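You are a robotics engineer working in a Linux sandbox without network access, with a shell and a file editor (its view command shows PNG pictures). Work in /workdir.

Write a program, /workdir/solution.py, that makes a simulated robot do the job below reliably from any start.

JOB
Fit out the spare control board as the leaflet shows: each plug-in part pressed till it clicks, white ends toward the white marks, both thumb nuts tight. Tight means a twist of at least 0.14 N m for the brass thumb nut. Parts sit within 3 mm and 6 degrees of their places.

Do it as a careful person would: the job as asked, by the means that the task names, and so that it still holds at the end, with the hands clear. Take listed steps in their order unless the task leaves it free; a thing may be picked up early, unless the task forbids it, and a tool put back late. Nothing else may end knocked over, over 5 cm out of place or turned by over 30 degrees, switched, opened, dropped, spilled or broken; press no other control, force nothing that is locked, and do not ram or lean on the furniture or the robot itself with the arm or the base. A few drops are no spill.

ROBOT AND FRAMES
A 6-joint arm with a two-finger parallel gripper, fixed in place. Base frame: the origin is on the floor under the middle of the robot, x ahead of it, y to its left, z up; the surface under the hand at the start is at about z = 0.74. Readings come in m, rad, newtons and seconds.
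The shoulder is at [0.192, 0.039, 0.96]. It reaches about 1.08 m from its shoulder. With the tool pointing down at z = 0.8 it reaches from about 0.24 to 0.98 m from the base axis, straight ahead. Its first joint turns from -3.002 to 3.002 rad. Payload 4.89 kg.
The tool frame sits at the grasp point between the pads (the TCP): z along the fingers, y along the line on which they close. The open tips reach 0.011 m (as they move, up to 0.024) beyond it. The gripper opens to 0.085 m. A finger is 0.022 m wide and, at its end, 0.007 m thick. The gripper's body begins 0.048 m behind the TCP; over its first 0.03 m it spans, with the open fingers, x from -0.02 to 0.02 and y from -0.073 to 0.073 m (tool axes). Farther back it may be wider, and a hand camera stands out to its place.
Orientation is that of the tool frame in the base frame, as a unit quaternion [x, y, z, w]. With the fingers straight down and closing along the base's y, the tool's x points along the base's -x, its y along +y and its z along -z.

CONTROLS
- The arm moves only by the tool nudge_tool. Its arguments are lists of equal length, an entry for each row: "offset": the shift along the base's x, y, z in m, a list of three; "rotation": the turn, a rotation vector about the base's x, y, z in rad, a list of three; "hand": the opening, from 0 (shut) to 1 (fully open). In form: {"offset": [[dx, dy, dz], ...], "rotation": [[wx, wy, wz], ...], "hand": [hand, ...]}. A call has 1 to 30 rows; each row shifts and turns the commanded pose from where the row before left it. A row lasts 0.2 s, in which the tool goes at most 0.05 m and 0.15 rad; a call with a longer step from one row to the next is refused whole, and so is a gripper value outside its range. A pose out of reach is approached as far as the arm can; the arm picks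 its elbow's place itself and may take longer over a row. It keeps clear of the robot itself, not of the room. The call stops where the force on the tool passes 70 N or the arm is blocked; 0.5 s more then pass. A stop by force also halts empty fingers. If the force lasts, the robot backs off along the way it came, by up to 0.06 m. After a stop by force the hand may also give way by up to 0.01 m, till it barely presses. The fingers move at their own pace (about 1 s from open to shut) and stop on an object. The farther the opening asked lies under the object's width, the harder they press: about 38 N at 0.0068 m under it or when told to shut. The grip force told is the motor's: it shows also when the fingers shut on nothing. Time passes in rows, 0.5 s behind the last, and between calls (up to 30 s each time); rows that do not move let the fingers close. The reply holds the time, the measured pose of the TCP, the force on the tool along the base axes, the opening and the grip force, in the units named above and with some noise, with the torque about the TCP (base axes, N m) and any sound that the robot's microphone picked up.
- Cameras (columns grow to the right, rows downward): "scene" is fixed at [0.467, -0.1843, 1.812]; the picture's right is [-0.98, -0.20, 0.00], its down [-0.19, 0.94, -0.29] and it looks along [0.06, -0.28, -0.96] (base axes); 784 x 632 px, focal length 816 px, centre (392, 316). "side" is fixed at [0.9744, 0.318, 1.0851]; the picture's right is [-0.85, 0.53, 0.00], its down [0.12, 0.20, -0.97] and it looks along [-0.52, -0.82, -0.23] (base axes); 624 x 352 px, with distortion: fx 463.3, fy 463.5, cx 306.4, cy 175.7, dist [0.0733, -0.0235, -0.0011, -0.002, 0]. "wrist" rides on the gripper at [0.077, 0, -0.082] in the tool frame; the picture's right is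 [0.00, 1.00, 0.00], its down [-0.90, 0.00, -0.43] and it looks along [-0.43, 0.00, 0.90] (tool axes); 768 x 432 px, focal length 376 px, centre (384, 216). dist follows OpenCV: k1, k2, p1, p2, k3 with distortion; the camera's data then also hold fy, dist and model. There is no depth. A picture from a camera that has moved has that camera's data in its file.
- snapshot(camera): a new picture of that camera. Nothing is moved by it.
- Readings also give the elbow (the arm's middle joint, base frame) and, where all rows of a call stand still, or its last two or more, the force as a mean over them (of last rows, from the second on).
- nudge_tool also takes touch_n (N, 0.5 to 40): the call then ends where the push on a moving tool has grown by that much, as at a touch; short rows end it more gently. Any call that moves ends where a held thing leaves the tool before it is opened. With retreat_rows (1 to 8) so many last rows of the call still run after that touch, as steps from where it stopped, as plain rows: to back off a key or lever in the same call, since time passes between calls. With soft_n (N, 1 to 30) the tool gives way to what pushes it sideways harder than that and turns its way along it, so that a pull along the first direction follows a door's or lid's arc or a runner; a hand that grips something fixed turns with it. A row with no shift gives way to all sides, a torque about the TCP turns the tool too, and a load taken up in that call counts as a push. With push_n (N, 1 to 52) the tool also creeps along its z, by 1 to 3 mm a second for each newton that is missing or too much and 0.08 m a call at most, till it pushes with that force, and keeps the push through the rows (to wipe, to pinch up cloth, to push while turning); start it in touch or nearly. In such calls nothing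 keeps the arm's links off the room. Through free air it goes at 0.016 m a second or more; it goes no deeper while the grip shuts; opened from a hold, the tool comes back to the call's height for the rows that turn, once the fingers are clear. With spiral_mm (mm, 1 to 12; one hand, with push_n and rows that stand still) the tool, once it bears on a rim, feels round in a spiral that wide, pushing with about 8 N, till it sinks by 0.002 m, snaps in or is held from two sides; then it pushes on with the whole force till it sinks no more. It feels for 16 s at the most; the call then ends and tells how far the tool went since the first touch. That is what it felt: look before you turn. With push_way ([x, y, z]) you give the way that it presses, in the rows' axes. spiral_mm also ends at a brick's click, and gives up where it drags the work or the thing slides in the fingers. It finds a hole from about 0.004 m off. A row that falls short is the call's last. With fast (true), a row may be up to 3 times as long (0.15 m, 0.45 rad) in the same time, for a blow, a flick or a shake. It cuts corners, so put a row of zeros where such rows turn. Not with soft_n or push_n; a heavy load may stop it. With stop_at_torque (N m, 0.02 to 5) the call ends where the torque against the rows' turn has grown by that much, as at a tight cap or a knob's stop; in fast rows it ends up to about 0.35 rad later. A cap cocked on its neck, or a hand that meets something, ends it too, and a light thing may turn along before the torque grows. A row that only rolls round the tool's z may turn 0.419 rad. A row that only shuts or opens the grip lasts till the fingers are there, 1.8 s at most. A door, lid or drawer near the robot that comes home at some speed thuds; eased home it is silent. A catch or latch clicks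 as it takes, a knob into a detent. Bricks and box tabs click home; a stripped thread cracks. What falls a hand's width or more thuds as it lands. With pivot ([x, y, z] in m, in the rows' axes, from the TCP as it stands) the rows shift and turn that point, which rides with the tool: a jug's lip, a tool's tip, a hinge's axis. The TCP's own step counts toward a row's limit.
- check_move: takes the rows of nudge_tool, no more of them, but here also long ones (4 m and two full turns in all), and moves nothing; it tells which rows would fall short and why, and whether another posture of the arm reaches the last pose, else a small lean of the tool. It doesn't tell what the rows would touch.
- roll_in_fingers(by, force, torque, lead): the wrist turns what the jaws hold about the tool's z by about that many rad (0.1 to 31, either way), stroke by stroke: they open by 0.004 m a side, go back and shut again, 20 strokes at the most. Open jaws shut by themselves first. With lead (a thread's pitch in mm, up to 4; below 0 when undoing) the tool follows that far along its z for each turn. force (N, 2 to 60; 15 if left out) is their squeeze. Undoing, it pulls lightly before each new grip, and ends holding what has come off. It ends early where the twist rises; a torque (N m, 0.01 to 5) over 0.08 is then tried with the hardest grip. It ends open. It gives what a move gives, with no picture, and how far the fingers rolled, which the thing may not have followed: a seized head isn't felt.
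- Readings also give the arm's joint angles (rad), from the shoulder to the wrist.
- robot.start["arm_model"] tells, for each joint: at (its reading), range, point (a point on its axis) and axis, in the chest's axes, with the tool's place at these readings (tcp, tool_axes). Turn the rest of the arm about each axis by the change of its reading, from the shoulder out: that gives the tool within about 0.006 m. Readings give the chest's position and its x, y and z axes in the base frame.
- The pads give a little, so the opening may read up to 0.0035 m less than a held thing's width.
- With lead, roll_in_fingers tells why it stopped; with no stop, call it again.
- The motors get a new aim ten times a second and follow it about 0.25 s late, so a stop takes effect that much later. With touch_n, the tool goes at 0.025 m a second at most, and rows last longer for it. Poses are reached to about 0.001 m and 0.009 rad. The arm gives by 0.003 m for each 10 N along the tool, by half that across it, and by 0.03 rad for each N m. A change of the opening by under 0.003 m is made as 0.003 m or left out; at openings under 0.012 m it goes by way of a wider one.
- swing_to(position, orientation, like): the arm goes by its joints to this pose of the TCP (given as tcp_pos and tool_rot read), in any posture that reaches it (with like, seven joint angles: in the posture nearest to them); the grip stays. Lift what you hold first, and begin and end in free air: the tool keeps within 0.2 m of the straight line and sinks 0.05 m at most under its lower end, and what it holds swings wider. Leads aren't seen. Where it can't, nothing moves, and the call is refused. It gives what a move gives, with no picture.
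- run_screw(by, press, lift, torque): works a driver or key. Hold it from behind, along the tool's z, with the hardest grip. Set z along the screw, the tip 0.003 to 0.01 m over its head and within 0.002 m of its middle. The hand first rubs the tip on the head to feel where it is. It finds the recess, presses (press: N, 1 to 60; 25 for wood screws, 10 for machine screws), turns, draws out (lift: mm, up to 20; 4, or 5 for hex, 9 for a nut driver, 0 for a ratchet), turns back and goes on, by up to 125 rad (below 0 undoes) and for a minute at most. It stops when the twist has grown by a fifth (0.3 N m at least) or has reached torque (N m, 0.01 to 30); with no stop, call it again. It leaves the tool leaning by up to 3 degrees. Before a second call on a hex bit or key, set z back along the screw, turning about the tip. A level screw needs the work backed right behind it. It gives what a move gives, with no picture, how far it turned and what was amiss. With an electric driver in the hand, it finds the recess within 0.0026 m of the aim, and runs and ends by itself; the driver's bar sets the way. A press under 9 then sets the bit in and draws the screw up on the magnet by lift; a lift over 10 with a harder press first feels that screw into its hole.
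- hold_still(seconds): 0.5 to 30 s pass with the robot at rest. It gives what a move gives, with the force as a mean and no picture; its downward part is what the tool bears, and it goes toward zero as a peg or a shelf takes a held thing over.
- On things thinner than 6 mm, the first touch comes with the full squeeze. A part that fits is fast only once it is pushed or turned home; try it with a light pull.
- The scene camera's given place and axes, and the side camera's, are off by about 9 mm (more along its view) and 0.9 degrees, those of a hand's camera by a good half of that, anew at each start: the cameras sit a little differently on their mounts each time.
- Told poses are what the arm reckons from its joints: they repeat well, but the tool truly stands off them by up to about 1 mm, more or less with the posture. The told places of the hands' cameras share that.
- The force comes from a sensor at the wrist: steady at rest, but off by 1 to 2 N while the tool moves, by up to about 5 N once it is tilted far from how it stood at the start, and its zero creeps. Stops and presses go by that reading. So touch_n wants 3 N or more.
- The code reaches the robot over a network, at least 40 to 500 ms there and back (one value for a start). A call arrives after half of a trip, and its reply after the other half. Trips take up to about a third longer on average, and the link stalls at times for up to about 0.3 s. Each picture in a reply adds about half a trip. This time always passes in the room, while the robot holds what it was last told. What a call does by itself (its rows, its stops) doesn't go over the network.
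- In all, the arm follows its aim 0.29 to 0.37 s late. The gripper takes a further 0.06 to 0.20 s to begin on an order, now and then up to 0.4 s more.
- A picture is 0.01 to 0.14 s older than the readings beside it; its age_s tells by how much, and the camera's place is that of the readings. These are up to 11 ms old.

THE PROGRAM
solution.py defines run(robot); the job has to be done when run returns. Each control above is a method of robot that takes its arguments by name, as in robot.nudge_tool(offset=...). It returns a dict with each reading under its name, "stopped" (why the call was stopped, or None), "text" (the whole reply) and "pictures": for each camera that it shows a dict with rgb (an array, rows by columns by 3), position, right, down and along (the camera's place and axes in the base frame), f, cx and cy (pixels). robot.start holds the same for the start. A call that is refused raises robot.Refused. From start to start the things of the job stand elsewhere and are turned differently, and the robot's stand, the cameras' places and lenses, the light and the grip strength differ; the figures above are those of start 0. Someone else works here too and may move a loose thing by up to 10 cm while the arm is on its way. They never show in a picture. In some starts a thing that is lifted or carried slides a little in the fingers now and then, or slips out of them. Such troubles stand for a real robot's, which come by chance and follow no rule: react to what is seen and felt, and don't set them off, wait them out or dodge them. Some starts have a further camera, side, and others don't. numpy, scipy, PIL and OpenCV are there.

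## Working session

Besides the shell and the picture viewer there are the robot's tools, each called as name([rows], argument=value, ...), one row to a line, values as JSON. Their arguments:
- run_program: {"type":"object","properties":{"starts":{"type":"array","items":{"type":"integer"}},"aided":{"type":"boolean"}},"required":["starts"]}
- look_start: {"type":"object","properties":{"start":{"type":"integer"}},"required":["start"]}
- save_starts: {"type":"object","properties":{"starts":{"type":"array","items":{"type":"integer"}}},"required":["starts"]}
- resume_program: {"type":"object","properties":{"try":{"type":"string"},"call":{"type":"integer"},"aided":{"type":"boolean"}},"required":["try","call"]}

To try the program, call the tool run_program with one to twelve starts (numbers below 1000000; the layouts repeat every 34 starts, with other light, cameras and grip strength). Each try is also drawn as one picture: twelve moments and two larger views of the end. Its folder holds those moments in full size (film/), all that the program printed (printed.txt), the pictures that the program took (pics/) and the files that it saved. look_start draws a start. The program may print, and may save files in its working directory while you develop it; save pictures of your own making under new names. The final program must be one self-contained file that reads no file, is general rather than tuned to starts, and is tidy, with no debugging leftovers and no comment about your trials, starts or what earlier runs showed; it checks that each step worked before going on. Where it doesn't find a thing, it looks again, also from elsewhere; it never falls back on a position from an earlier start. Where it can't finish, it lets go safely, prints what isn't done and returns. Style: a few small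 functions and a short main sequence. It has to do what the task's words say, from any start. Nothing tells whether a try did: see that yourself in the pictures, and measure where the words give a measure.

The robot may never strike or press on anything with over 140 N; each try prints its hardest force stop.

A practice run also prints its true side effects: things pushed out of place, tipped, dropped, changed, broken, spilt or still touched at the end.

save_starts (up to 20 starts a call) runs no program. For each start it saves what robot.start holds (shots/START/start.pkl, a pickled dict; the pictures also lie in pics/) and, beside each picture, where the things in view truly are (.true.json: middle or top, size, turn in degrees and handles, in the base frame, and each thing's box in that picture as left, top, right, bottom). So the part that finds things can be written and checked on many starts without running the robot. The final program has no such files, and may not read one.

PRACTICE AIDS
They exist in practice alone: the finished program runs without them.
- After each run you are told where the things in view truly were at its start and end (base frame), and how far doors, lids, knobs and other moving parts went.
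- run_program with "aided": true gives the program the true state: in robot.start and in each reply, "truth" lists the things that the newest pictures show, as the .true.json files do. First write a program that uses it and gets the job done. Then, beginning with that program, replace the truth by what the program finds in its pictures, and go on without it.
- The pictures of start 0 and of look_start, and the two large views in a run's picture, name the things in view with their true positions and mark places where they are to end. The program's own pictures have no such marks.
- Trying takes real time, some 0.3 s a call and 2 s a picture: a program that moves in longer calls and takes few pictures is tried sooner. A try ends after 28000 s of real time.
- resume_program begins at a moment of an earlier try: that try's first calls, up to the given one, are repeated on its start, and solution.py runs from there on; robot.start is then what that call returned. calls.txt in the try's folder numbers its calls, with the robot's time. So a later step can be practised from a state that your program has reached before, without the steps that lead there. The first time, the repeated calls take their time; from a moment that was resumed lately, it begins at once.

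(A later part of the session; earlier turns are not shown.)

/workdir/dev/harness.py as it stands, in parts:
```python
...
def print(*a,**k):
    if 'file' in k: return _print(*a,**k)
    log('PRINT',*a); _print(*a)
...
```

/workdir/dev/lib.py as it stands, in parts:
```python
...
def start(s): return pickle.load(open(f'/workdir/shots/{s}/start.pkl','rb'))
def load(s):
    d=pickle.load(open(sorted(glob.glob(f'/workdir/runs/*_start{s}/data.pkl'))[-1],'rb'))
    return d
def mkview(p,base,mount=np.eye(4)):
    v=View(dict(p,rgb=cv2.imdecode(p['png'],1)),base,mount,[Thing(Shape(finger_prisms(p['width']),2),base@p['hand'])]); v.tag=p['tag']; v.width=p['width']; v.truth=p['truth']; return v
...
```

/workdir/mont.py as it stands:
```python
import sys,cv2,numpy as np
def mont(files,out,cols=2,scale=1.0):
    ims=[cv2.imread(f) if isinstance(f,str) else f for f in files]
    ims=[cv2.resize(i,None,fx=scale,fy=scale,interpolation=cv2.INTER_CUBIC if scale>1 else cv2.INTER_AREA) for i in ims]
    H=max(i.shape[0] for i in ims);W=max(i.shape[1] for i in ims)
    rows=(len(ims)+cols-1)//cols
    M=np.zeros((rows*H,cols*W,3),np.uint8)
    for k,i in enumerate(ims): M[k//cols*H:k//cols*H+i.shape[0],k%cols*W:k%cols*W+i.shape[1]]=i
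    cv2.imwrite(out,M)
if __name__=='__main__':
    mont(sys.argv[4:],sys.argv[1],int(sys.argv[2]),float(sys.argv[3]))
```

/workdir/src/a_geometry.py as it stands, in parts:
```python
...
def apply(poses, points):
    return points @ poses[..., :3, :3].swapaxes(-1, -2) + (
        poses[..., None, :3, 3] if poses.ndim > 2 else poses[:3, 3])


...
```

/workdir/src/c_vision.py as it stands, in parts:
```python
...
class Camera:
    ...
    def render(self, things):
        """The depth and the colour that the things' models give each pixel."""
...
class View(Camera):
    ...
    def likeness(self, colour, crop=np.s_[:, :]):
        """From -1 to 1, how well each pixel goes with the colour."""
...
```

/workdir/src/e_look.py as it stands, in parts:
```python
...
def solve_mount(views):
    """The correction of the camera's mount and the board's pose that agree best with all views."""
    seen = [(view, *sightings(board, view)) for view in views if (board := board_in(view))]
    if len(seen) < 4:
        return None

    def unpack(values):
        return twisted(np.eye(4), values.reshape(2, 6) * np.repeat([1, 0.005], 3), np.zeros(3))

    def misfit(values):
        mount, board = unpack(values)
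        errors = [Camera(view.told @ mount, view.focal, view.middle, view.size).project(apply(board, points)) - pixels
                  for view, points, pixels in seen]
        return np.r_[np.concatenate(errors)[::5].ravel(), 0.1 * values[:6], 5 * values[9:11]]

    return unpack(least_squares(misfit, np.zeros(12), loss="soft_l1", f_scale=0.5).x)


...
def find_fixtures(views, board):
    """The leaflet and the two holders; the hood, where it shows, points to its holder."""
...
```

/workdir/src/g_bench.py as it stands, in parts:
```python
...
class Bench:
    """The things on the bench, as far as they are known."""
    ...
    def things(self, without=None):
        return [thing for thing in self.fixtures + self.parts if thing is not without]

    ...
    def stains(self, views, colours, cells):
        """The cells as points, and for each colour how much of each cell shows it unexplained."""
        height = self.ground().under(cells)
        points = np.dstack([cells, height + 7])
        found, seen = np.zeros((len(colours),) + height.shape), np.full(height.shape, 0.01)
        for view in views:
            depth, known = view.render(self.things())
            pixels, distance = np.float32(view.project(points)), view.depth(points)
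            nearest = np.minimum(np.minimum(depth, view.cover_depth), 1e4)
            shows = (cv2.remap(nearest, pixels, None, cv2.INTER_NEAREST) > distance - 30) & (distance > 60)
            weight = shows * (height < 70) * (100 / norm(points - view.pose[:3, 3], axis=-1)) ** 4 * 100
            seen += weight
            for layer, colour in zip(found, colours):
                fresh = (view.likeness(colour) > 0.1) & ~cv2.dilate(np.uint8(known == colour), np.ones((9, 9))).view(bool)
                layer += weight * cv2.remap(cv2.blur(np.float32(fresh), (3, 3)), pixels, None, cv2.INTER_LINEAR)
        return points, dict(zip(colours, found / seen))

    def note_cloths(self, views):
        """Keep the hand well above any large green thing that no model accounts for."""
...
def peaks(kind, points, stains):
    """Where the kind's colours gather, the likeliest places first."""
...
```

run_program(starts=[1], aided=true)

```text
start 1: the program ran to its end; ended at 47 s after 19 calls; force stops 0; side effects: none; picture: runs/013_start1/film.png
truly, at the start (base frame, m): vented hood middle [0.798, -0.478, 0.767], turned 0.0 degrees; stepper driver middle [0.925, -0.028, 0.748], turned 63.0 degrees; stepper driver middle [0.856, 0.227, 0.748], turned -104.0 degrees; stepper driver middle [0.936, -0.144, 0.748], turned -151.0 degrees; stepper driver middle [0.696, -0.008, 0.748], turned -161.0 degrees; processor module middle [0.628, -0.04, 0.748], turned 123.0 degrees; orange relay middle [0.913, 0.175, 0.748], turned -39.0 degrees; orange relay middle [0.768, 0.182, 0.748], turned -61.0 degrees; red fuse middle [0.925, -0.198, 0.742], turned -167.0 degrees; blue fuse middle [0.588, -0.16, 0.742], turned -166.0 degrees; yellow fuse middle [0.669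, -0.142, 0.742], turned -1.0 degrees; brass thumb nut middle [0.642, -0.406, 0.747], turned 149.0 degrees; brass thumb nut middle [0.688, -0.3, 0.747], turned 54.0 degrees; module holder middle [0.802, 0.08, 0.747], turned -90.0 degrees
truly, at the end (base frame, m): vented hood middle [0.798, -0.478, 0.767], turned 0.0 degrees; stepper driver middle [0.925, -0.028, 0.748], turned 63.0 degrees; stepper driver middle [0.856, 0.227, 0.748], turned -104.0 degrees; stepper driver middle [0.936, -0.144, 0.748], turned -151.0 degrees; stepper driver middle [0.696, -0.008, 0.748], turned -161.0 degrees; processor module middle [0.628, -0.04, 0.748], turned 123.0 degrees; orange relay middle [0.913, 0.175, 0.748], turned -39.0 degrees; orange relay middle [0.768, 0.182, 0.748], turned -61.0 degrees; red fuse middle [0.925, -0.198, 0.742], turned -167.0 degrees; blue fuse middle [0.588, -0.16, 0.742], turned -166.0 degrees; yellow fuse middle [0.669, -0.142, 0.742], turned -1.0 degrees; brass thumb nut middle [0.642, -0.406, 0.747], turned 149.0 degrees; brass thumb nut middle [0.688, -0.3, 0.747], turned 54.0 degrees; module holder middle [0.802, 0.08, 0.747], turned -90.0 degrees; fuse and hood holder middle [0.798, -0.449, 0.756], turned -90.0 degrees; control board leaflet middle [1.078, -0.099, 0.873], turned -89.0 degrees
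CRASH  r=f(*a,**k)
  File "/workdir/src/e_look.py", line 127, in calibrate
    if solution := solve_mount([view for view, _, _ in shots]):
       ^^^^^^^^^^^^^^^^^^^^^^^^^^^^^^^^^^^^^^^^^^^^^^^^^^^^^^^
ValueError: The truth value of an array with more than one element is ambiguous. Use a.any() or a.all()
```

```bash
cd /workdir; python3 - <<'E'
p='src/e_look.py'; s=open(p).read()
s=s.replace("    return unpack(least_squares(misfit, np.zeros(12), loss=\"soft_l1\", f_scale=0.5).x)","    return tuple(unpack(least_squares(misfit, np.zeros(12), loss=\"soft_l1\", f_scale=0.5).x))")
open(p,'w').write(s)
E
cat > dev/t15.py <<'E'
from lib import *
# offline check of the stock-taking code on stored survey pictures
C=pickle.load(open('cal.pkl','rb'))
class R: pass
s=48; d=load(s); base,mount,_=C[s]; V=[mkview(p,base,mount) for p in d['shots'] if p['tag']=='survey']
r=R(); r.start=start(s%34); arm=Arm(r); arm.base=base; b=Bench(arm); t0=time.time()
b.fixtures=[b.board,*find_fixtures(V,b.board)]; print(time.time()-t0)
b.note_cloths(V); print(time.time()-t0,[(t.shape.corners.min(0),t.shape.corners.max(0)) for t in b.fixtures[4:]])
for k in KINDS:
    p,st=b.stains(V,k.colours,TABLE_CELLS); print(k.name,np.array(peaks(k,p,st))[:7,:2].tolist(),round(time.time()-t0,1))
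for t in d['truth']: print(t['name'][:8],apply(base,np.multiply(t['centre'],1000))[:2].round(),end='; ')
E
cd dev; OMP_NUM_THREADS=1 python3 t15.py
```

```text
6.671243906021118
6.960104703903198 [(array([396.,  28.,   0.]), array([560., 154.,  80.]))]
stepper driver [[-152.0, 83.0], [-220.0, 175.0], [-96.0, 115.0], [-50.0, -105.0], [248.0, -145.0], [316.0, 15.0], [-66.0, -99.0]] 7.3
processor [[-392.0, -27.0], [4.0, -131.0], [102.0, 177.0], [168.0, 173.0], [-42.0, 181.0], [-102.0, 191.0], [248.0, -147.0]] 7.6
relay [[-340.0, 21.0], [-72.0, -197.0], [-72.0, 187.0], [136.0, 177.0], [58.0, -51.0], [-78.0, -21.0], [-20.0, -27.0]] 7.9
red fuse [[82.0, -157.0], [156.0, 175.0], [-52.0, 183.0]] 8.2
blue fuse [[-390.0, -25.0], [4.0, -131.0], [-420.0, -29.0], [102.0, 177.0], [168.0, 173.0], [-42.0, 181.0], [-102.0, 191.0]] 8.4
yellow fuse [[-12.0, 91.0], [152.0, 37.0], [76.0, -9.0], [-98.0, 37.0], [178.0, 175.0], [-32.0, 181.0], [98.0, 43.0]] 8.7
hood [[324.0, -67.0], [132.0, 191.0], [-60.0, 193.0], [86.0, -51.0]] 9.0
thumb nut [[68.0, -7.0], [158.0, 35.0], [-10.0, 91.0], [-26.0, 195.0], [172.0, 191.0], [96.0, 193.0], [-96.0, 203.0]] 9.3
vented h [317. -77.]; stepper  [-224.  175.]; stepper  [-95. 114.]; stepper  [-156.   82.]; stepper  [ -46. -106.]; processo [-396.  -27.]; orange r [ -69. -195.]; orange r [-343.   22.]; red fuse [  85. -157.]; blue fus [   7. -128.]; yellow f [-11.  89.]; brass th [68. -6.]; brass th [156.  35.]; control  [ 33. 260.]; module h [-241.   -6.]; fuse and [291. -66.]; light sw [-213.  374.]; bar towe [501. 140.]; 
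```

```bash
cd /workdir; python3 - <<'E'
p='src/g_bench.py'; s=open(p).read()
s=s.replace('''            depth, known = view.render(self.things())
''','''            depth, known = view.render(self.things())
            printed = np.isfinite(view.render([thing for thing in self.fixtures if thing.shape is LEAFLET])[0])
''')
s=s.replace('''                fresh = (view.likeness(colour) > 0.1) & ~cv2.dilate(np.uint8(known == colour), np.ones((9, 9))).view(bool)
''','''                explained = cv2.dilate(np.uint8((known == colour) | printed), np.ones((9, 9)))
                fresh = (view.likeness(colour) > 0.1) & (explained == 0)
''')
open(p,'w').write(s)
E
```

```text
(no output)
```

run_program(starts=[1], aided=true)

```text
start 1: the program ran to its end; ended at 1632 s after 935 calls; force stops 0; side effects: none; picture: runs/014_start1/film.png
truly, at the start (base frame, m): vented hood middle [0.798, -0.478, 0.767], turned 0.0 degrees; stepper driver middle [0.925, -0.028, 0.748], turned 63.0 degrees; stepper driver middle [0.856, 0.227, 0.748], turned -104.0 degrees; stepper driver middle [0.936, -0.144, 0.748], turned -151.0 degrees; stepper driver middle [0.696, -0.008, 0.748], turned -161.0 degrees; processor module middle [0.628, -0.04, 0.748], turned 123.0 degrees; orange relay middle [0.913, 0.175, 0.748], turned -39.0 degrees; orange relay middle [0.768, 0.182, 0.748], turned -61.0 degrees; red fuse middle [0.925, -0.198, 0.742], turned -167.0 degrees; blue fuse middle [0.588, -0.16, 0.742], turned -166.0 degrees; yellow fuse middle [0.669, -0.142, 0.742], turned -1.0 degrees; brass thumb nut middle [0.642, -0.406, 0.747], turned 149.0 degrees; brass thumb nut middle [0.688, -0.3, 0.747], turned 54.0 degrees; module holder middle [0.802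, 0.08, 0.747], turned -90.0 degrees
truly, at the end (base frame, m): vented hood middle [0.798, -0.478, 0.767], turned 0.0 degrees; stepper driver middle [0.849, -0.179, 0.768], turned -90.0 degrees; stepper driver middle [0.849, -0.217, 0.768], turned -90.0 degrees; stepper driver middle [0.849, -0.141, 0.768], turned -90.0 degrees; stepper driver middle [0.849, -0.103, 0.768], turned -90.0 degrees; processor module middle [0.773, -0.08, 0.763], turned -90.0 degrees; orange relay middle [0.773, -0.178, 0.769], turned -90.0 degrees; orange relay middle [0.773, -0.138, 0.769], turned 90.0 degrees; red fuse middle [0.773, -0.216, 0.764], turned -90.0 degrees; blue fuse middle [0.773, -0.243, 0.764], turned -90.0 degrees; yellow fuse middle [0.773, -0.27, 0.764], turned -89.0 degrees; brass thumb nut middle [0.642, -0.406, 0.747], turned 149.0 degrees; brass thumb nut middle [0.688, -0.3, 0.747], turned 54.0 degrees; fuse and hood holder middle [0.798, -0.449, 0.756], turned -90.0 degrees; control board leaflet middle [1.078, -0.099, 0.873], turned -89.0 degrees; module holder middle [0.802, 0.08, 0.747], turned -90.0 degrees
truly, parts that move: light switch rocker turns from -7 (shut) to 7 (open) degrees: 7 at the start, 7 to 7 on the way, 7 at the end
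processor: it did not click
processor: it did not click
processor: it did not click
relay: it has slid in the fingers
relay: it did not click
Not done: hood, thumb nut, thumb nut
```

```bash
cd /workdir/runs/014_start1; grep -v "force changed as asked" log.txt | cut -c1-190 | head -150
```

```text
[2]     nudge_tool mean force: [-0.74, -0.5, 2.22] F [-0.5 -0.2  2. ] w 85.1
[4]     nudge_tool mean force: [-0.59, -0.29, -0.76] F [-0.6  0.  -0.5] w 85.1
[7]     nudge_tool mean force: [-0.21, -0.51, -1.4] F [-0.1 -0.5 -2. ] w 85.1
[9]     nudge_tool mean force: [-0.05, -0.73, 1.16] F [ 0.  -1.1  1.5] w 85.1
[13]     nudge_tool mean force: [-0.57, -0.69, -0.27] F [-0.9 -0.5 -0.4] w 39.7
[19] cal True base [-160.9 -804.7 -742.5] fingers [0.1 0.1 0.2] mount [ 3.6 -3.2  7.4] cpu 4
[20]     nudge_tool mean force: [-0.82, -0.93, -0.32] F [-0.3 -1.2  0. ] w 85.1
[22]     nudge_tool mean force: [-0.32, -1.06, -0.45] F [-0.4 -0.7 -0.2] w 85.1
[24]     nudge_tool mean force: [-0.45, -0.56, -0.73] F [-0.3  0.3 -0.5] w 85.1
[26]     nudge_tool mean force: [-0.1, -1.26, -0.26] F [ 0.  -0.5 -0.4] w 85.1
[28]     nudge_tool mean force: [-0.19, -0.45, -0.39] F [-0.2  0.8 -0.2] w 85.1
[30]     nudge_tool mean force: [0.37, -0.49, -1.15] F [-0.3 -0.7 -1.3] w 85.1
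[32]     nudge_tool mean force: [-0.36, -0.46, -0.66] F [-0.4 -1.2  0.1] w 85.1
[34]     nudge_tool mean force: [-0.27, -0.2, -0.6] F [-0.3 -0.9 -0.5] w 85.1
[36]     nudge_tool mean force: [-0.01, -0.38, -0.77] F [ 0.4 -0.7 -0.9] w 85.1
[38]     nudge_tool mean force: [-0.01, -0.35, 0.25] F [ 0.  -1.2  0.6] w 85.1
[40]     nudge_tool mean force: [0.89, -1.17, -0.11] F [-0.3 -1.3 -0.7] w 85.1
[42]     nudge_tool mean force: [-0.17, -1.34, -0.08] F [-0.3 -0.5 -0.2] w 85.1
[44]     nudge_tool mean force: [-0.25, -0.89, -0.47] F [-0.4 -0.1 -0.3] w 85.1
[46]     nudge_tool mean force: [0.12, -0.57, -0.72] F [ 0.3  0.1 -0.5] w 85.1
[48]     nudge_tool mean force: [-0.33, -0.96, -0.98] F [-0.5 -0.3 -1.5] w 85.1
[49]   survey 15 0
[49] fixtures [([-60.0, 176.0], 0), ([-240.0, -4.0], 0), ([290.0, -10.0], 0)] cpu 18
[49] cloths [(array([398.,  25.,   0.]), array([590., 221.,  80.]))]
[50]     nudge_tool mean force: [-0.58, -0.58, -1.18] F [ 0.4 -0.5 -0.9] w 85.1
[51]   inspect NO hood [318.  -3.  28.]
[52]     nudge_tool mean force: [-0.25, -0.48, -0.6] F [ 0.  -1.1 -0.6] w 85.1
[53]   inspect NO hood [ 84. -53.  19.]
[54]     nudge_tool mean force: [-0.36, -0.67, 0.14] F [ 0.1 -1.1  0.4] w 85.1
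[56]     nudge_tool mean force: [-0.07, -0.74, -0.3] F [ 0.2 -0.6 -0.5] w 85.1
[58]     nudge_tool mean force: [-0.2, -0.54, 0.75] F [-0.3 -0.7  0.8] w 85.1
[59]   fit processor at [-120.5 -178.1    6.6] tilt 0 merit 3.50 off spot 8 TRUE proces d[-0.3 -0.7  0.7] tilt 0
[60]     nudge_tool mean force: [0.22, -0.57, -0.46] F [-0.6 -1.3 -0.8] w 85.1
[62]     nudge_tool mean force: [-0.08, -0.84, -0.44] F [-0.2 -0.9 -0.1] w 85.1
[64]     nudge_tool mean force: [-0.51, -0.6, 0.33] F [-0.6 -0.7  0.5] w 85.1
[65]   fit relay at [-334.6  106.7    7.4] tilt 89 merit 3.03 off spot 4 TRUE orange d[-0.8 -0.1  0.4] tilt 90
[66]     nudge_tool mean force: [-0.04, -0.93, 0.69] F [ 0.1 -1.4  1.3] w 85.1
[68]     nudge_tool mean force: [-0.09, -0.77, 0.14] F [-0.3 -0.4 -0.1] w 85.1
[71]     nudge_tool mean force: [0.03, 0.12, 0.0] F [-0.1  0.1  0.1] w 85.1
[72]   fit relay at [-342.7  -38.7    7.9] tilt 89 merit 3.02 off spot 2 TRUE orange d[ 0.1  0.3 -0.6] tilt 90
[73]     nudge_tool mean force: [-0.02, -0.65, -0.44] F [ 0.1 -0.2 -0.5] w 85.1
[75]     nudge_tool mean force: [-0.39, -0.37, -0.3] F [-0.8 -0.2 -0.1] w 85.1
[77]     nudge_tool mean force: [-0.29, -0.4, 0.65] F [-0.2 -0.5  0.6] w 85.1
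[78]   fit thumb nut at [ 139.8 -118.9    5.7] tilt 0 merit 4.26 off spot 1 TRUE brass  d[-0.6 -0.4  1.1] tilt 0
[79]     nudge_tool mean force: [-0.31, -0.29, 0.03] F [-0.5  0.   0.1] w 85.1
[83]     nudge_tool mean force: [-0.47, -0.26, 0.56] F [-0.5 -0.1  0.2] w 85.1
[84]   fit thumb nut at [ 245.6 -165.1    5.9] tilt 0 merit 4.31 off spot 1 TRUE brass  d[-0.4 -0.3  1. ] tilt 0
[85]     nudge_tool mean force: [0.44, -0.47, -0.22] F [ 0.  -0.8 -0.1] w 85.1
[90]   fit red fuse at [ 38.9 117.9   2.5] tilt 86 merit 2.88 off spot 6 TRUE red fu d[-1.3 -0.  -0.2] tilt 87
[91]     nudge_tool mean force: [-0.56, -0.36, 0.16] F [ 0.2 -0.5  0.3] w 85.1
[93]     nudge_tool mean force: [-0.02, -0.06, -0.11] F [-0.2  0.1 -0.3] w 85.1
[96]     nudge_tool mean force: [-0.29, -0.69, 0.33] F [-0.2 -0.7  0.4] w 85.1
[97]   fit blue fuse at [  -0.3 -219.3    1.1] tilt 87 merit 2.95 off spot 6 TRUE blue f d[-0.6  0.3  0.2] tilt 87
[98]     nudge_tool mean force: [0.42, -0.3, -0.31] F [ 0.1 -0.1 -1. ] w 85.1
[100]     nudge_tool mean force: [-0.22, -0.07, -0.05] F [ 0.  -0.4  0.2] w 85.1
[102]     nudge_tool mean force: [-0.06, -0.61, 0.72] F [-0.4 -0.5  0.7] w 85.1
[103]   fit yellow fuse at [ -18.  -137.8    1.5] tilt 86 merit 3.05 off spot 6 TRUE yellow d[-0.8 -0.1  0. ] tilt 87
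[104]     nudge_tool mean force: [0.39, -0.31, 0.22] F [ 0.2 -1.   0.1] w 85.1
[106]     nudge_tool mean force: [0.41, -0.86, 0.2] F [ 0.4 -1.3  0.3] w 85.1
[108]     nudge_tool mean force: [0.04, -0.47, 0.81] F [-0.2 -0.2  0.8] w 85.1
[109]   fit stepper driver at [-387.    50.3    7.7] tilt 96 merit 2.65 off spot 4 TRUE steppe d[-0.5 -0.6 -0.2] tilt 96
[110]     nudge_tool mean force: [0.32, -0.87, -0.49] F [-0.1  0.2 -0.3] w 85.1
[112]     nudge_tool mean force: [0.07, -0.37, -0.76] F [ 0.1 -0.4 -0.8] w 85.1
[115]   fit stepper driver at [-131.7  118.1    7.9] tilt 96 merit 2.57 off spot 3 TRUE steppe d[-0.7  0.1  0.2] tilt 96
[121]   fit stepper driver at [-15.7 129.    8.5] tilt 96 merit 2.86 off spot 5 TRUE steppe d[-0.6  0.1 -0.2] tilt 96
[124]     nudge_tool mean force: [-0.12, -0.31, 0.26] F [-0.1 -0.6  0. ] w 85.1
[126]     nudge_tool mean force: [0.01, -0.55, -0.14] F [ 0.  -0.6  0. ] w 85.1
[127]   fit stepper driver at [-127.5 -128.1    7.5] tilt 96 merit 2.38 off spot 8 TRUE steppe d[-0.2 -0.7 -0.1] tilt 92
[128]     nudge_tool mean force: [-0.61, -0.04, -0.36] F [-0.4 -0.3 -0.4] w 85.1
[130]     nudge_tool mean force: [-0.29, -0.81, -0.54] F [-0.5 -0.1 -0.7] w 85.1
[132]     nudge_tool mean force: [0.06, -0.96, -0.29] F [ 0.2 -0.4 -0.3] w 85.1
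[134]     nudge_tool mean force: [-0.03, -1.15, -0.11] F [ 0.  -0.8  0. ] w 85.1
[136]     nudge_tool mean force: [0.15, -0.8, 0.01] F [0.2 0.  0.4] w 85.1
[138]     nudge_tool mean force: [0.42, -0.57, -0.3] F [-0.2 -0.4 -0.5] w 85.1
[140]     nudge_tool mean force: [0.26, 0.02, -0.22] F [ 0.7 -0.3  0.1] w 85.1
[142]     nudge_tool mean force: [-0.19, 0.09, -0.6] F [ 0.1 -0.2 -0.2] w 85.1
[144]     nudge_tool mean force: [-0.3, -0.25, -0.39] F [-0.3 -1.3 -0.3] w 85.1
[146]     nudge_tool mean force: [-0.1, -0.04, -0.64] F [ 0.1 -0.2 -0.7] w 85.1
[148]     nudge_tool mean force: [0.42, -0.48, -0.03] F [-0.1 -0.7 -0.1] w 85.1
[150]     nudge_tool mean force: [-0.06, -0.92, -0.54] F [ 0.  -0.7 -0.9] w 85.1
[152]     nudge_tool mean force: [0.09, -0.92, -0.46] F [-0.3 -0.4 -0.7] w 85.1
[154]     nudge_tool mean force: [0.31, -0.83, -0.45] F [ 0.6 -0.5 -0.6] w 85.1
[156]     nudge_tool mean force: [0.09, -1.78, -0.99] F [-0.2 -2.  -1.2] w 85.1
[157]   survey 15 25
[158]     nudge_tool mean force: [-0.4, -0.85, -0.55] F [ 0.5 -0.8 -1. ] w 85.1
[159]   inspect NO hood [322.  39.  28.]
[160]     nudge_tool mean force: [-0.41, -0.55, 0.18] F [-0.3 -1.   0.3] w 85.1
[161]   inspect NO hood [ 78. -55.  19.]
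[162]     nudge_tool mean force: [-0.22, -0.84, 0.61] F [ 0.6 -1.   0.6] w 85.1
[164]     nudge_tool mean force: [-0.42, -1.19, 0.83] F [-0.1 -0.7  1.2] w 85.1
[166]     nudge_tool mean force: [-0.3, -1.18, 0.8] F [ 0.  -0.2  0.7] w 85.1
[168]     nudge_tool mean force: [-0.09, -1.06, 0.84] F [ 0.2 -0.4  0.5] w 85.1
[170]     nudge_tool mean force: [-0.06, -1.12, 1.16] F [ 0.2 -0.6  1.7] w 85.1
[172]     nudge_tool mean force: [-0.15, -1.26, 0.87] F [-0.1 -1.2  0.7] w 85.1
[174]     nudge_tool mean force: [0.73, -0.75, 0.57] F [ 0.4 -1.2 -0.1] w 85.1
[176]     nudge_tool mean force: [-0.06, -0.63, 0.35] F [ 0.3 -1.1  0.6] w 85.1
[178]     nudge_tool mean force: [-0.07, -0.5, 0.64] F [-0.1 -0.8  0.8] w 85.1
[180]     nudge_tool mean force: [-0.24, -0.35, 0.63] F [-0.1 -1.   0.3] w 85.1
[182]     nudge_tool mean force: [-0.07, -0.29, 1.04] F [-0.2 -1.1  1. ] w 85.1
[184]     nudge_tool mean force: [-0.17, -0.26, 0.86] F [-0.2 -0.7  1. ] w 85.1
[186]     nudge_tool mean force: [0.38, -1.23, 1.08] F [-0.6 -1.   1.3] w 85.1
[188]     nudge_tool mean force: [-0.35, -1.63, 0.5] F [-0.4 -1.5  0.6] w 85.1
[190]     nudge_tool mean force: [-0.26, -1.53, 0.35] F [ 0.  -1.3  0.6] w 85.1
[192]     nudge_tool mean force: [-0.12, -1.47, 0.08] F [-0.2 -1.  -0.2] w 85.1
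[194]     nudge_tool mean force: [0.48, -1.15, -0.11] F [ 1.1 -0.7  0. ] w 85.1
[196]     nudge_tool mean force: [-0.07, -1.71, -1.2] F [-0.3 -1.1 -1.5] w 85.1
[199]     nudge_tool mean force: [0.26, -1.04, -1.59] F [-0.1 -1.3 -1.8] w 85.1
[205]   survey 24 0
[206]     nudge_tool mean force: [-0.13, -0.58, -0.41] F [ 0.3  0.2 -0.7] w 85.1
[207]   inspect NO hood [318.   5.  28.]
[208]     nudge_tool mean force: [-0.38, 0.08, -0.66] F [-0.1 -0.3 -0.7] w 85.1
[209]   inspect NO hood [ 82. -53.  19.]
[209] stock 12 cpu 47 real 181 rss 536
[209] PLAN stepper driver [-128. -128.    8.] tilt 96 pick -26 w23+12 -> +70 +12 rest0 [ 120. -240.] tip [-2.4  0.  11.7]
[210]     nudge_tool mean force: [0.14, -0.93, -0.33] F [ 0.6 -0.8 -0.3] w 35.2
[211]   track sup 0.62 shift [0.1 0.2 0.2] TRUE steppe d[-0.3 -0.8 -0.3] tilt 92
[214]   close_in True miss [ 0.2  0.4 -0.6] 0.4 deg
[215]     nudge_tool stopped in row 8: the force on the tool changed by as much as was asked; the commanded pose now lies on the row's line, as far along as the tool got F [ 0.  -0.9 -0.3] w
[217]     nudge_tool mean force: [0.05, -0.72, -0.28] F [ 0.5 -0.3 -0.1] w 22.7
[217]   grip w 22.7 F [ 0.3  0.5 -0.1]
[220]   track sup 0.64 shift [ 0.7 -0.1 -0.6] TRUE steppe d[ 0.6 -0.3  1.3] tilt 4
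[222]   close_in True miss [ 0.3 -0.  -0.6] 0.5 deg
[223]     nudge_tool stopped in row 8: the force on the tool changed by as much as was asked; the commanded pose now lies on the row's line, as far along as the tool got F [-0.3 -2.6  4.1] w
[224]     nudge_tool mean force: [-0.09, -1.67, 2.94] F [-0.6 -2.6  1.7] w 22.7
[225]     nudge_tool mean force: [0.07, -2.22, 2.29] F [ 0.  -2.   2.1] w 34.7
[229]     nudge_tool mean force: [0.43, -0.52, 0.28] F [ 0.5 -0.5 -0.1] w 34.7
[231]     nudge_tool mean force: [-0.22, -0.15, 0.11] F [-0.4 -0.2 -0.1] w 34.7
[232]   fit stepper driver at [ 120.6 -239.9   12.1] tilt 0 merit 2.52 off spot 10 TRUE steppe d[-0.6 -0.4  0.3] tilt 0
[232] PLAN stepper driver [ 121. -240.   12.] tilt 0 pick +0 w23+12 -> +0 +12 SEAT [-57.  42.] tip [0.  0.  7.9]
[234]   track sup 0.81 shift [-0.1 -0.  -0. ] TRUE steppe d[-0.5 -0.4  0.4] tilt 0
[238]   close_in True miss [ 0.4  0.2 -0.4] 0.7 deg
[239]     nudge_tool mean force: [-0.34, -0.6, 0.52] F [-0.4 -1.   0.2] w 22.7
[239]   grip w 22.7 F [ 1.  -0.4  0.2]
[242]   track sup 0.77 shift [-0.4 -0.2 -0.2] TRUE steppe d[-0.8  0.1  0.6] tilt 1
[242]   seat shift [ 0.2  0.5 -0.8]
[245]   close_in True miss [-0.6 -0.2  0.5] 0.4 deg
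[252]     nudge_tool heard: snap F [-3.8  1.  13.8] w 22.7
[252]    press_home at [-0.3 -0.3  0.2] F [-1.  -3.8 13.8]
[254]     nudge_tool mean force: [0.73, -0.65, 0.82] F [ 0.2 -0.7  1. ] w 34.7
[256]   track sup 0.65 shift [-0.2  0.  -0.1] TRUE steppe d[-0.3  0.1  0.3] tilt 0
[256] PLAN stepper driver [-16. 129.   8.] tilt 96 pick -26 w23+12 -> +70 +12 rest0 [ 120. -240.] tip [-2.4  0.  11.7]
[258]   track sup 0.71 shift [-0.1 -0.1 -0. ] TRUE steppe d[-0.5  0.1 -0.2] tilt 96
[261]   close_in True miss [-0.1  0.3  0.2] 0.3 deg
[262]     nudge_tool stopped in row 9: the force on the tool changed by as much as was asked; the commanded pose now lies on the row's line, as far along as the tool got F [-0.2 -0.5  0.9] w
[264]     nudge_tool mean force: [0.35, -0.84, 0.5] F [ 0.1 -0.9  0.7] w 22.7
[264]   grip w 22.7 F [0.9 0.1 0.7]
[267]   track sup 0.73 shift [ 0.3 -0.1 -0.3] TRUE steppe d[0.  0.5 0. ] tilt 1
[269]   close_in True miss [ 0.9  0.2 -0.2] 0.3 deg
[270]     nudge_tool stopped in row 6: the force on the tool changed by as much as was asked; the commanded pose now lies on the row's line, as far along as the tool got F [ 0.7 -2.4  1.7] w
[271]     nudge_tool mean force: [0.65, -2.46, 1.7] F [ 0.4 -2.4  1.9] w 22.7
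```

```bash
cd /workdir && wc -l src/*.py dev/harness.py dev/lib.py && cat src/a_geometry.py src/b_models.py
```

```text
   82 src/a_geometry.py
  189 src/b_models.py
  259 src/c_vision.py
  198 src/d_arm.py
  151 src/e_look.py
  104 src/f_parts.py
  124 src/g_bench.py
   85 src/h_plan.py
  187 src/i_work.py
   77 dev/harness.py
   26 dev/lib.py
 1482 total
"""Fit out the control board: drivers, processor, relays, fuses, hood and thumb nuts.

Every thing is a small solid model that is fitted to the pictures. Grasps are chosen against a
height map of those models; a part that lies badly is turned over on a free patch of the table.
Lengths are in mm and angles in degrees; poses are 4x4 matrices in the base frame.
"""
from collections import namedtuple
from functools import cached_property, lru_cache
from itertools import product

import cv2
import numpy as np
from numpy.linalg import inv, norm
from scipy.optimize import least_squares
from scipy.spatial.transform import Rotation

X, Y, Z = np.eye(3)
RANDOM = np.random.default_rng(0)


# ---------------------------------------------------------------- geometry

def unit(vectors):
    return vectors / np.maximum(norm(vectors, axis=-1, keepdims=True), 1e-9)


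def dot(a, b):
    return (a * b).sum(-1)


def ramp(values, zero, one):
    return np.clip((values - zero) / (one - zero), 0, 1)


def pose(rotation=np.eye(3), place=np.zeros(3)):
    rotation, place = np.asarray(rotation), np.asarray(place)
    result = np.zeros(np.broadcast_shapes(rotation.shape[:-2], place.shape[:-1]) + (4, 4))
    result[..., :3, :3], result[..., :3, 3], result[..., 3, 3] = rotation, place, 1
    return result


def shift(x=0.0, y=0.0, z=0.0):
    return pose(place=np.stack(np.broadcast_arrays(x, y, z), -1))


def spin(axis, degrees):
    return pose(Rotation.from_rotvec(np.multiply.outer(degrees, axis), degrees=True).as_matrix())


def apply(poses, points):
    return points @ poses[..., :3, :3].swapaxes(-1, -2) + (
        poses[..., None, :3, 3] if poses.ndim > 2 else poses[:3, 3])


def twisted(poses, twist, pivot):
    """The poses shifted by twist[:3] and turned by twist[3:] (rad) about the pivot."""
    turn = Rotation.from_rotvec(twist[..., 3:]).as_matrix()
    return pose(turn, pivot + twist[..., :3] - dot(turn, pivot[..., None, :])) @ poses


def turn_between(a, b):
    """The rotation vector (rad) that takes the orientation of a to that of b."""
    return Rotation.from_matrix(b[..., :3, :3] @ a[..., :3, :3].swapaxes(-1, -2)).as_rotvec()


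def angle_between(a, b):
    return np.degrees(norm(turn_between(a, b), axis=-1))


def heading(vector):
    return np.degrees(np.arctan2(vector[..., 1], vector[..., 0]))


def ball_points(count):
    height = 1 - (2 * np.arange(count) + 1) / count
    around = np.arange(count) * np.pi * (3 - 5 ** 0.5)
    across = np.sqrt(1 - height ** 2)
    return np.c_[across * np.cos(around), across * np.sin(around), height]


def lattice(*axes):
    return np.stack(np.meshgrid(*axes, indexing="ij"), -1).reshape(-1, len(axes))


# ---------------------------------------------------------------- solid models

COLOURS = ("none grey metal hole black white red orange brass yellow green teal blue purple").split()
NONE, GREY, METAL, HOLE, BLACK, WHITE, RED, ORANGE, BRASS, YELLOW, GREEN, TEAL, BLUE, PURPLE = range(14)
DIRECTIONS = ball_points(400)


class Prism:
    """A convex outline drawn up from low to high; with no height it is a printed patch."""

    def __init__(self, outline, low, high, colour, taper=1.0):
        self.colour, self.flat = colour, high == low
        self.bottom = np.c_[outline * taper, np.full(len(outline), low)]
        self.top = np.c_[outline, np.full(len(outline), high + 0.05 * self.flat)]
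        self.corners = np.r_[self.bottom, self.top]
        self.sides = unit(np.cross(np.roll(self.top, -1, 0) - self.top, self.top - self.bottom))
        self.normals = np.r_[self.sides, [Z, -Z]]
        self.offsets = np.r_[dot(self.sides, self.top), self.top[0, 2], -low]

    def cast(self, origins, rays):
        """How far along each ray the prism begins, or infinity."""
        slope = np.tensordot(self.normals, rays, (1, -1)) + 1e-12
        reach = (self.offsets - np.tensordot(origins, self.normals, (-1, 1)))
        reach = np.moveaxis(reach + np.zeros(rays.shape[:-1] + (1,)), -1, 0) / slope
        enter = np.where(slope < 0, reach, -np.inf).max(0)
        leave = np.where(slope > 0, reach, np.inf).min(0)
        return np.where((enter < leave) & (leave > 0), enter, np.inf)

    def edges(self):
        """Each edge as its two ends, the normals of its two faces and whether it is a smooth one."""
        for i, side in enumerate(self.sides):
            j = (i + 1) % len(self.sides)
            yield self.top[i], self.top[j], Z, Z if self.flat else side, False
            if not self.flat:
                yield self.bottom[i], self.bottom[j], -Z, side, False
                yield self.bottom[j], self.top[j], side, self.sides[j], len(self.sides) > 4


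def block(x, y, width, depth, low, high, colour):
    outline = np.array([[-1, -1], [1, -1], [1, 1], [-1, 1]]) * [width / 2, depth / 2]
    return Prism(outline + [x, y], low, high, colour)


def disc(x, y, diameter, low, high, colour, sides=12, taper=1.0):
    around = np.arange(sides) * 2 * np.pi / sides
    return Prism(np.c_[np.cos(around), np.sin(around)] * diameter / 2 + [x, y], low, high, colour, taper)


def draw_evenly(weights, count):
    total = np.cumsum(weights + 1e-12)
    return np.searchsorted(total, (np.arange(count) + 0.5) / count * total[-1])


class Shape:
    """A thing made of prisms, with samples of its edges and of its look from each direction."""

    TELLING = {NONE: 0, GREY: 0.1, METAL: 0.3, WHITE: 2, PURPLE: 4, HOLE: 6}

    def __init__(self, prisms, spacing, samples=64):
        self.prisms, self.spacing, self.samples = prisms, spacing, samples
        self.corners = np.concatenate([prism.corners for prism in prisms])
        self.centre = (self.corners.min(0) + self.corners.max(0)) / 2
        self.radius = norm(self.corners - self.centre, axis=1).max()
        self.colours = np.array([prism.colour for prism in prisms])

    @cached_property
    def edge_samples(self):
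        rows = []
        for a, b, first, second, smooth in (e for prism in self.prisms for e in prism.edges()):
            length = norm(b - a)
            count = max(1, int(length / self.spacing))
            if length > 1.9:
                rows += [(a + (b - a) * (i + 0.5) / count, unit(b - a), first, second, smooth,
                          length / count) for i in range(count)]
        return [np.array(column) for column in zip(*rows)]

    def cast(self, origins, rays):
        return np.array([prism.cast(origins, rays) for prism in self.prisms])

    def edges_seen(self, eye):
        """Points, tangents and lengths of the edge pieces that show from the eye."""
        points, tangents, first, second, smooth, lengths = self.edge_samples
        sight = unit(eye - points)
        facing = np.c_[dot(sight, first), dot(sight, second)] > 0.02
        seen = np.flatnonzero(facing.any(1) & ~(smooth & facing.all(1)))
        lifted = points[seen] + 0.1 * (first + second)[seen]
        seen = seen[np.isinf(self.cast(lifted, sight[seen]).min(0))]
        return points[seen], tangents[seen], lengths[seen]

    @lru_cache(maxsize=None)
    def aspect(self, index):
        """Evenly weighted face and edge samples as seen from one of the DIRECTIONS."""
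        way = DIRECTIONS[index]
        across = unit(np.cross(way, [0.3, 0.5, 0.8]))
        plane = np.array([across, np.cross(way, across)])
        outline = (self.corners - self.centre) @ plane.T
        low, high = outline.min(0), outline.max(0)
        origins = self.centre + lattice(*np.linspace(low, high, 40).T) @ plane + way * self.radius
        depths = self.cast(origins, np.broadcast_to(-way, origins.shape))
        depth, colours = depths.min(0), self.colours[depths.argmin(0)]
        area = np.isfinite(depth) * [self.TELLING.get(c, 1) for c in colours] * np.prod(high - low)
        spots = draw_evenly(area, self.samples)
        points, tangents, lengths = self.edges_seen(self.centre + way * 1e4)
        lengths = lengths * norm(np.cross(tangents, way), axis=1)
        pieces = draw_evenly(lengths, self.samples)
        places = np.r_[origins[spots] - way * np.minimum(depth[spots, None], 1e3), points[pieces]]
        return (np.float32(places.T), np.float32(tangents[pieces].T), colours[spots],
                area.mean(), lengths.sum())


DRIVER_X, RELAY_X, POST_X = (-57, -19, 19, 57), (-22, 18), (-95, 95)
FUSE_X = {RED: 56, BLUE: 83, YELLOW: 110}
PROCESSOR_X, BACK_ROW, FRONT_ROW = -80, 42, -34
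PRINT, RIM, SEAT, SHOULDER, STUD = 12, 21, 15, 54, 65

BOARD = Shape(
    [block(0, 0, 265, 171, 0, 10.4, TEAL), block(0, 0, 250, 156, 10.4, PRINT, GREEN)]
    + [block(x, 0, 20, 24, 0, 3, TEAL) for x in (-142, 142)]
    + [disc(x, 0, 8, 3, 7, METAL) for x in (-143, 143)]
    + [disc(x, y, 6, PRINT, 14, METAL) for x, y in product((-120, 120), (-72, 72))]
    + [block(x, BACK_ROW, 18, 22.5, PRINT, RIM, BLACK) for x in DRIVER_X]
    + [block(x, 25, 18, 6, PRINT, PRINT, WHITE) for x in DRIVER_X]
    + [block(x, 72, 20.8, 8.4, PRINT, 22, GREEN) for x in DRIVER_X]
    + [disc(x + 13, 14, 5, PRINT, 19, METAL) for x in DRIVER_X]
    + [block(PROCESSOR_X, FRONT_ROW, 21, 48, PRINT, RIM, BLACK),
       block(PROCESSOR_X, -64, 20, 6, PRINT, PRINT, WHITE)]
    + [block(x, FRONT_ROW, 18.3, 21, PRINT, RIM, BLACK) for x in RELAY_X]
    + [block(x, FRONT_ROW, 9.5, 22.5, PRINT, RIM, BLACK) for x in FUSE_X.values()]
    + [block(x, -53, 14, 8, PRINT, PRINT, colour) for colour, x in FUSE_X.items()]
    + [disc(x, BACK_ROW, 10, PRINT, SHOULDER, BRASS) for x in POST_X]
    + [disc(x, BACK_ROW, 5, SHOULDER, STUD, BRASS) for x in POST_X], 4, 250)
MODULE_HOLDER = Shape(
    [block(0, 0, 110, 240, 0, 14, GREY), block(-25.5, -62, 15, 42, 14, 14, BLACK)]
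    + [block(x, y, 12.4, 17, 14, 14, BLACK)
       for x, y in ((-26, 85), (26, 85), (-26, 25), (26, 25), (26, -35), (26, -90))], 5, 150)
HOOD_HOLDER = Shape(
    [block(0, 0, 125, 240, 0, 14, GREY), block(29, 0, 10, 190, 14, 21, NONE)]
    + [block(-37.5, y, 2, 15, 14, 14, BLACK) for y in (5, 50, 95)]
    + [disc(-37.5, y, 4, 14, 32, METAL) for y in (-45, -95)], 5, 150)
HOOD = Shape(
    [block(0, 0, 216, 44, 0, 13, TEAL)]
    + [block(x, 0, 6, 26, 13, 13, NONE) for x in range(-66, 67, 12)]
    + [disc(x, 0, 6, 13, 13, NONE, 8) for x in POST_X], 4, 150)
LEAFLET = Shape(
    [block(0, 148.5, 420, 297, -2, 0, METAL)]
    + [block(100, 47, 106, 71, 0, 0, GREEN),
       Prism(np.array([[-162, 37], [-62, 12], [-39, 62], [-134, 83]]), 0, 0, GREEN)]
    + [block(x, 128, 76, 46, 0, 0, GREEN) for x in (-158, -52, 47)]
    + [block(x, 222, 76, 46, 0, 0, GREEN) for x in (-150, -50, 55, 150)], 10, 200)
LEAFLET_LEAN = 63

DRIVER = Shape([block(0, 0, 12, 16, 0, 6, BLACK), block(0, 0, 16, 22.6, 6, 11.2, BLACK),
                block(0, 0, 16, 22.6, 11.2, 12.7, PURPLE), block(0, 3.1, 14, 15, 12.7, 25.6, METAL),
                block(0, -8.7, 16.8, 5.6, 7, 13, WHITE)], 1.5)
PROCESSOR = Shape([block(0, 0, 15, 41, 0, 6, BLACK), block(0, 0, 20, 48, 6, 11.2, BLACK),
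                   block(0, 0, 20, 48, 11.2, 12.8, BLUE), block(0, 8, 15, 18, 12.8, 16, METAL),
                   block(0, -21.8, 21, 5.6, 7.4, 13, WHITE),
                   block(0, -10, 6, 6, 12.8, 14, BLACK)], 2)
RELAY = Shape([block(0, 0, 12, 15, 0, 6, BLACK), block(0, 0, 17, 20, 6, 28, ORANGE)], 1.5)
NUT = Shape([disc(0, 0, 22, 4.5, 13.5, BRASS, 16), disc(0, 0, 22, 0, 4.5, BRASS, 16, 0.7),
             disc(0, 0, 5.8, 13.5, 13.5, HOLE), disc(0, 0, 5.8, -0.05, 0, HOLE)], 1.5)


def fuse_shape(colour):
    return Shape([block(0, y, 1, 4.8, 0, 6, METAL) for y in (-4.5, 4.5)]
                 + [block(0, 0, 4, 18.4, 6, 16.5, colour), block(0, 0, 5, 19.2, 16.5, 18.5, colour)], 1.2)


def finger_tip(opening):
    """How far the finger tips stand beyond the TCP."""
    return np.sqrt(57.5 ** 2 - (opening / 2 - 5.5) ** 2) - 33


def finger_prisms(opening):
    half, tip = opening / 2, finger_tip(opening)
    parts = ((22, 7.5, tip - 10, tip), (22, 14, tip - 40, tip - 10), (40, 31, -80, tip - 40))
    return [block(0, side * (half + thick / 2), width, thick, low, high, NONE)
            for side in (-1, 1) for width, thick, low, high in parts]


class Thing:
    def __init__(self, shape, place):
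        self.shape, self.pose = shape, place

    @property
    def centre(self):
        return apply(self.pose, self.shape.centre)
```

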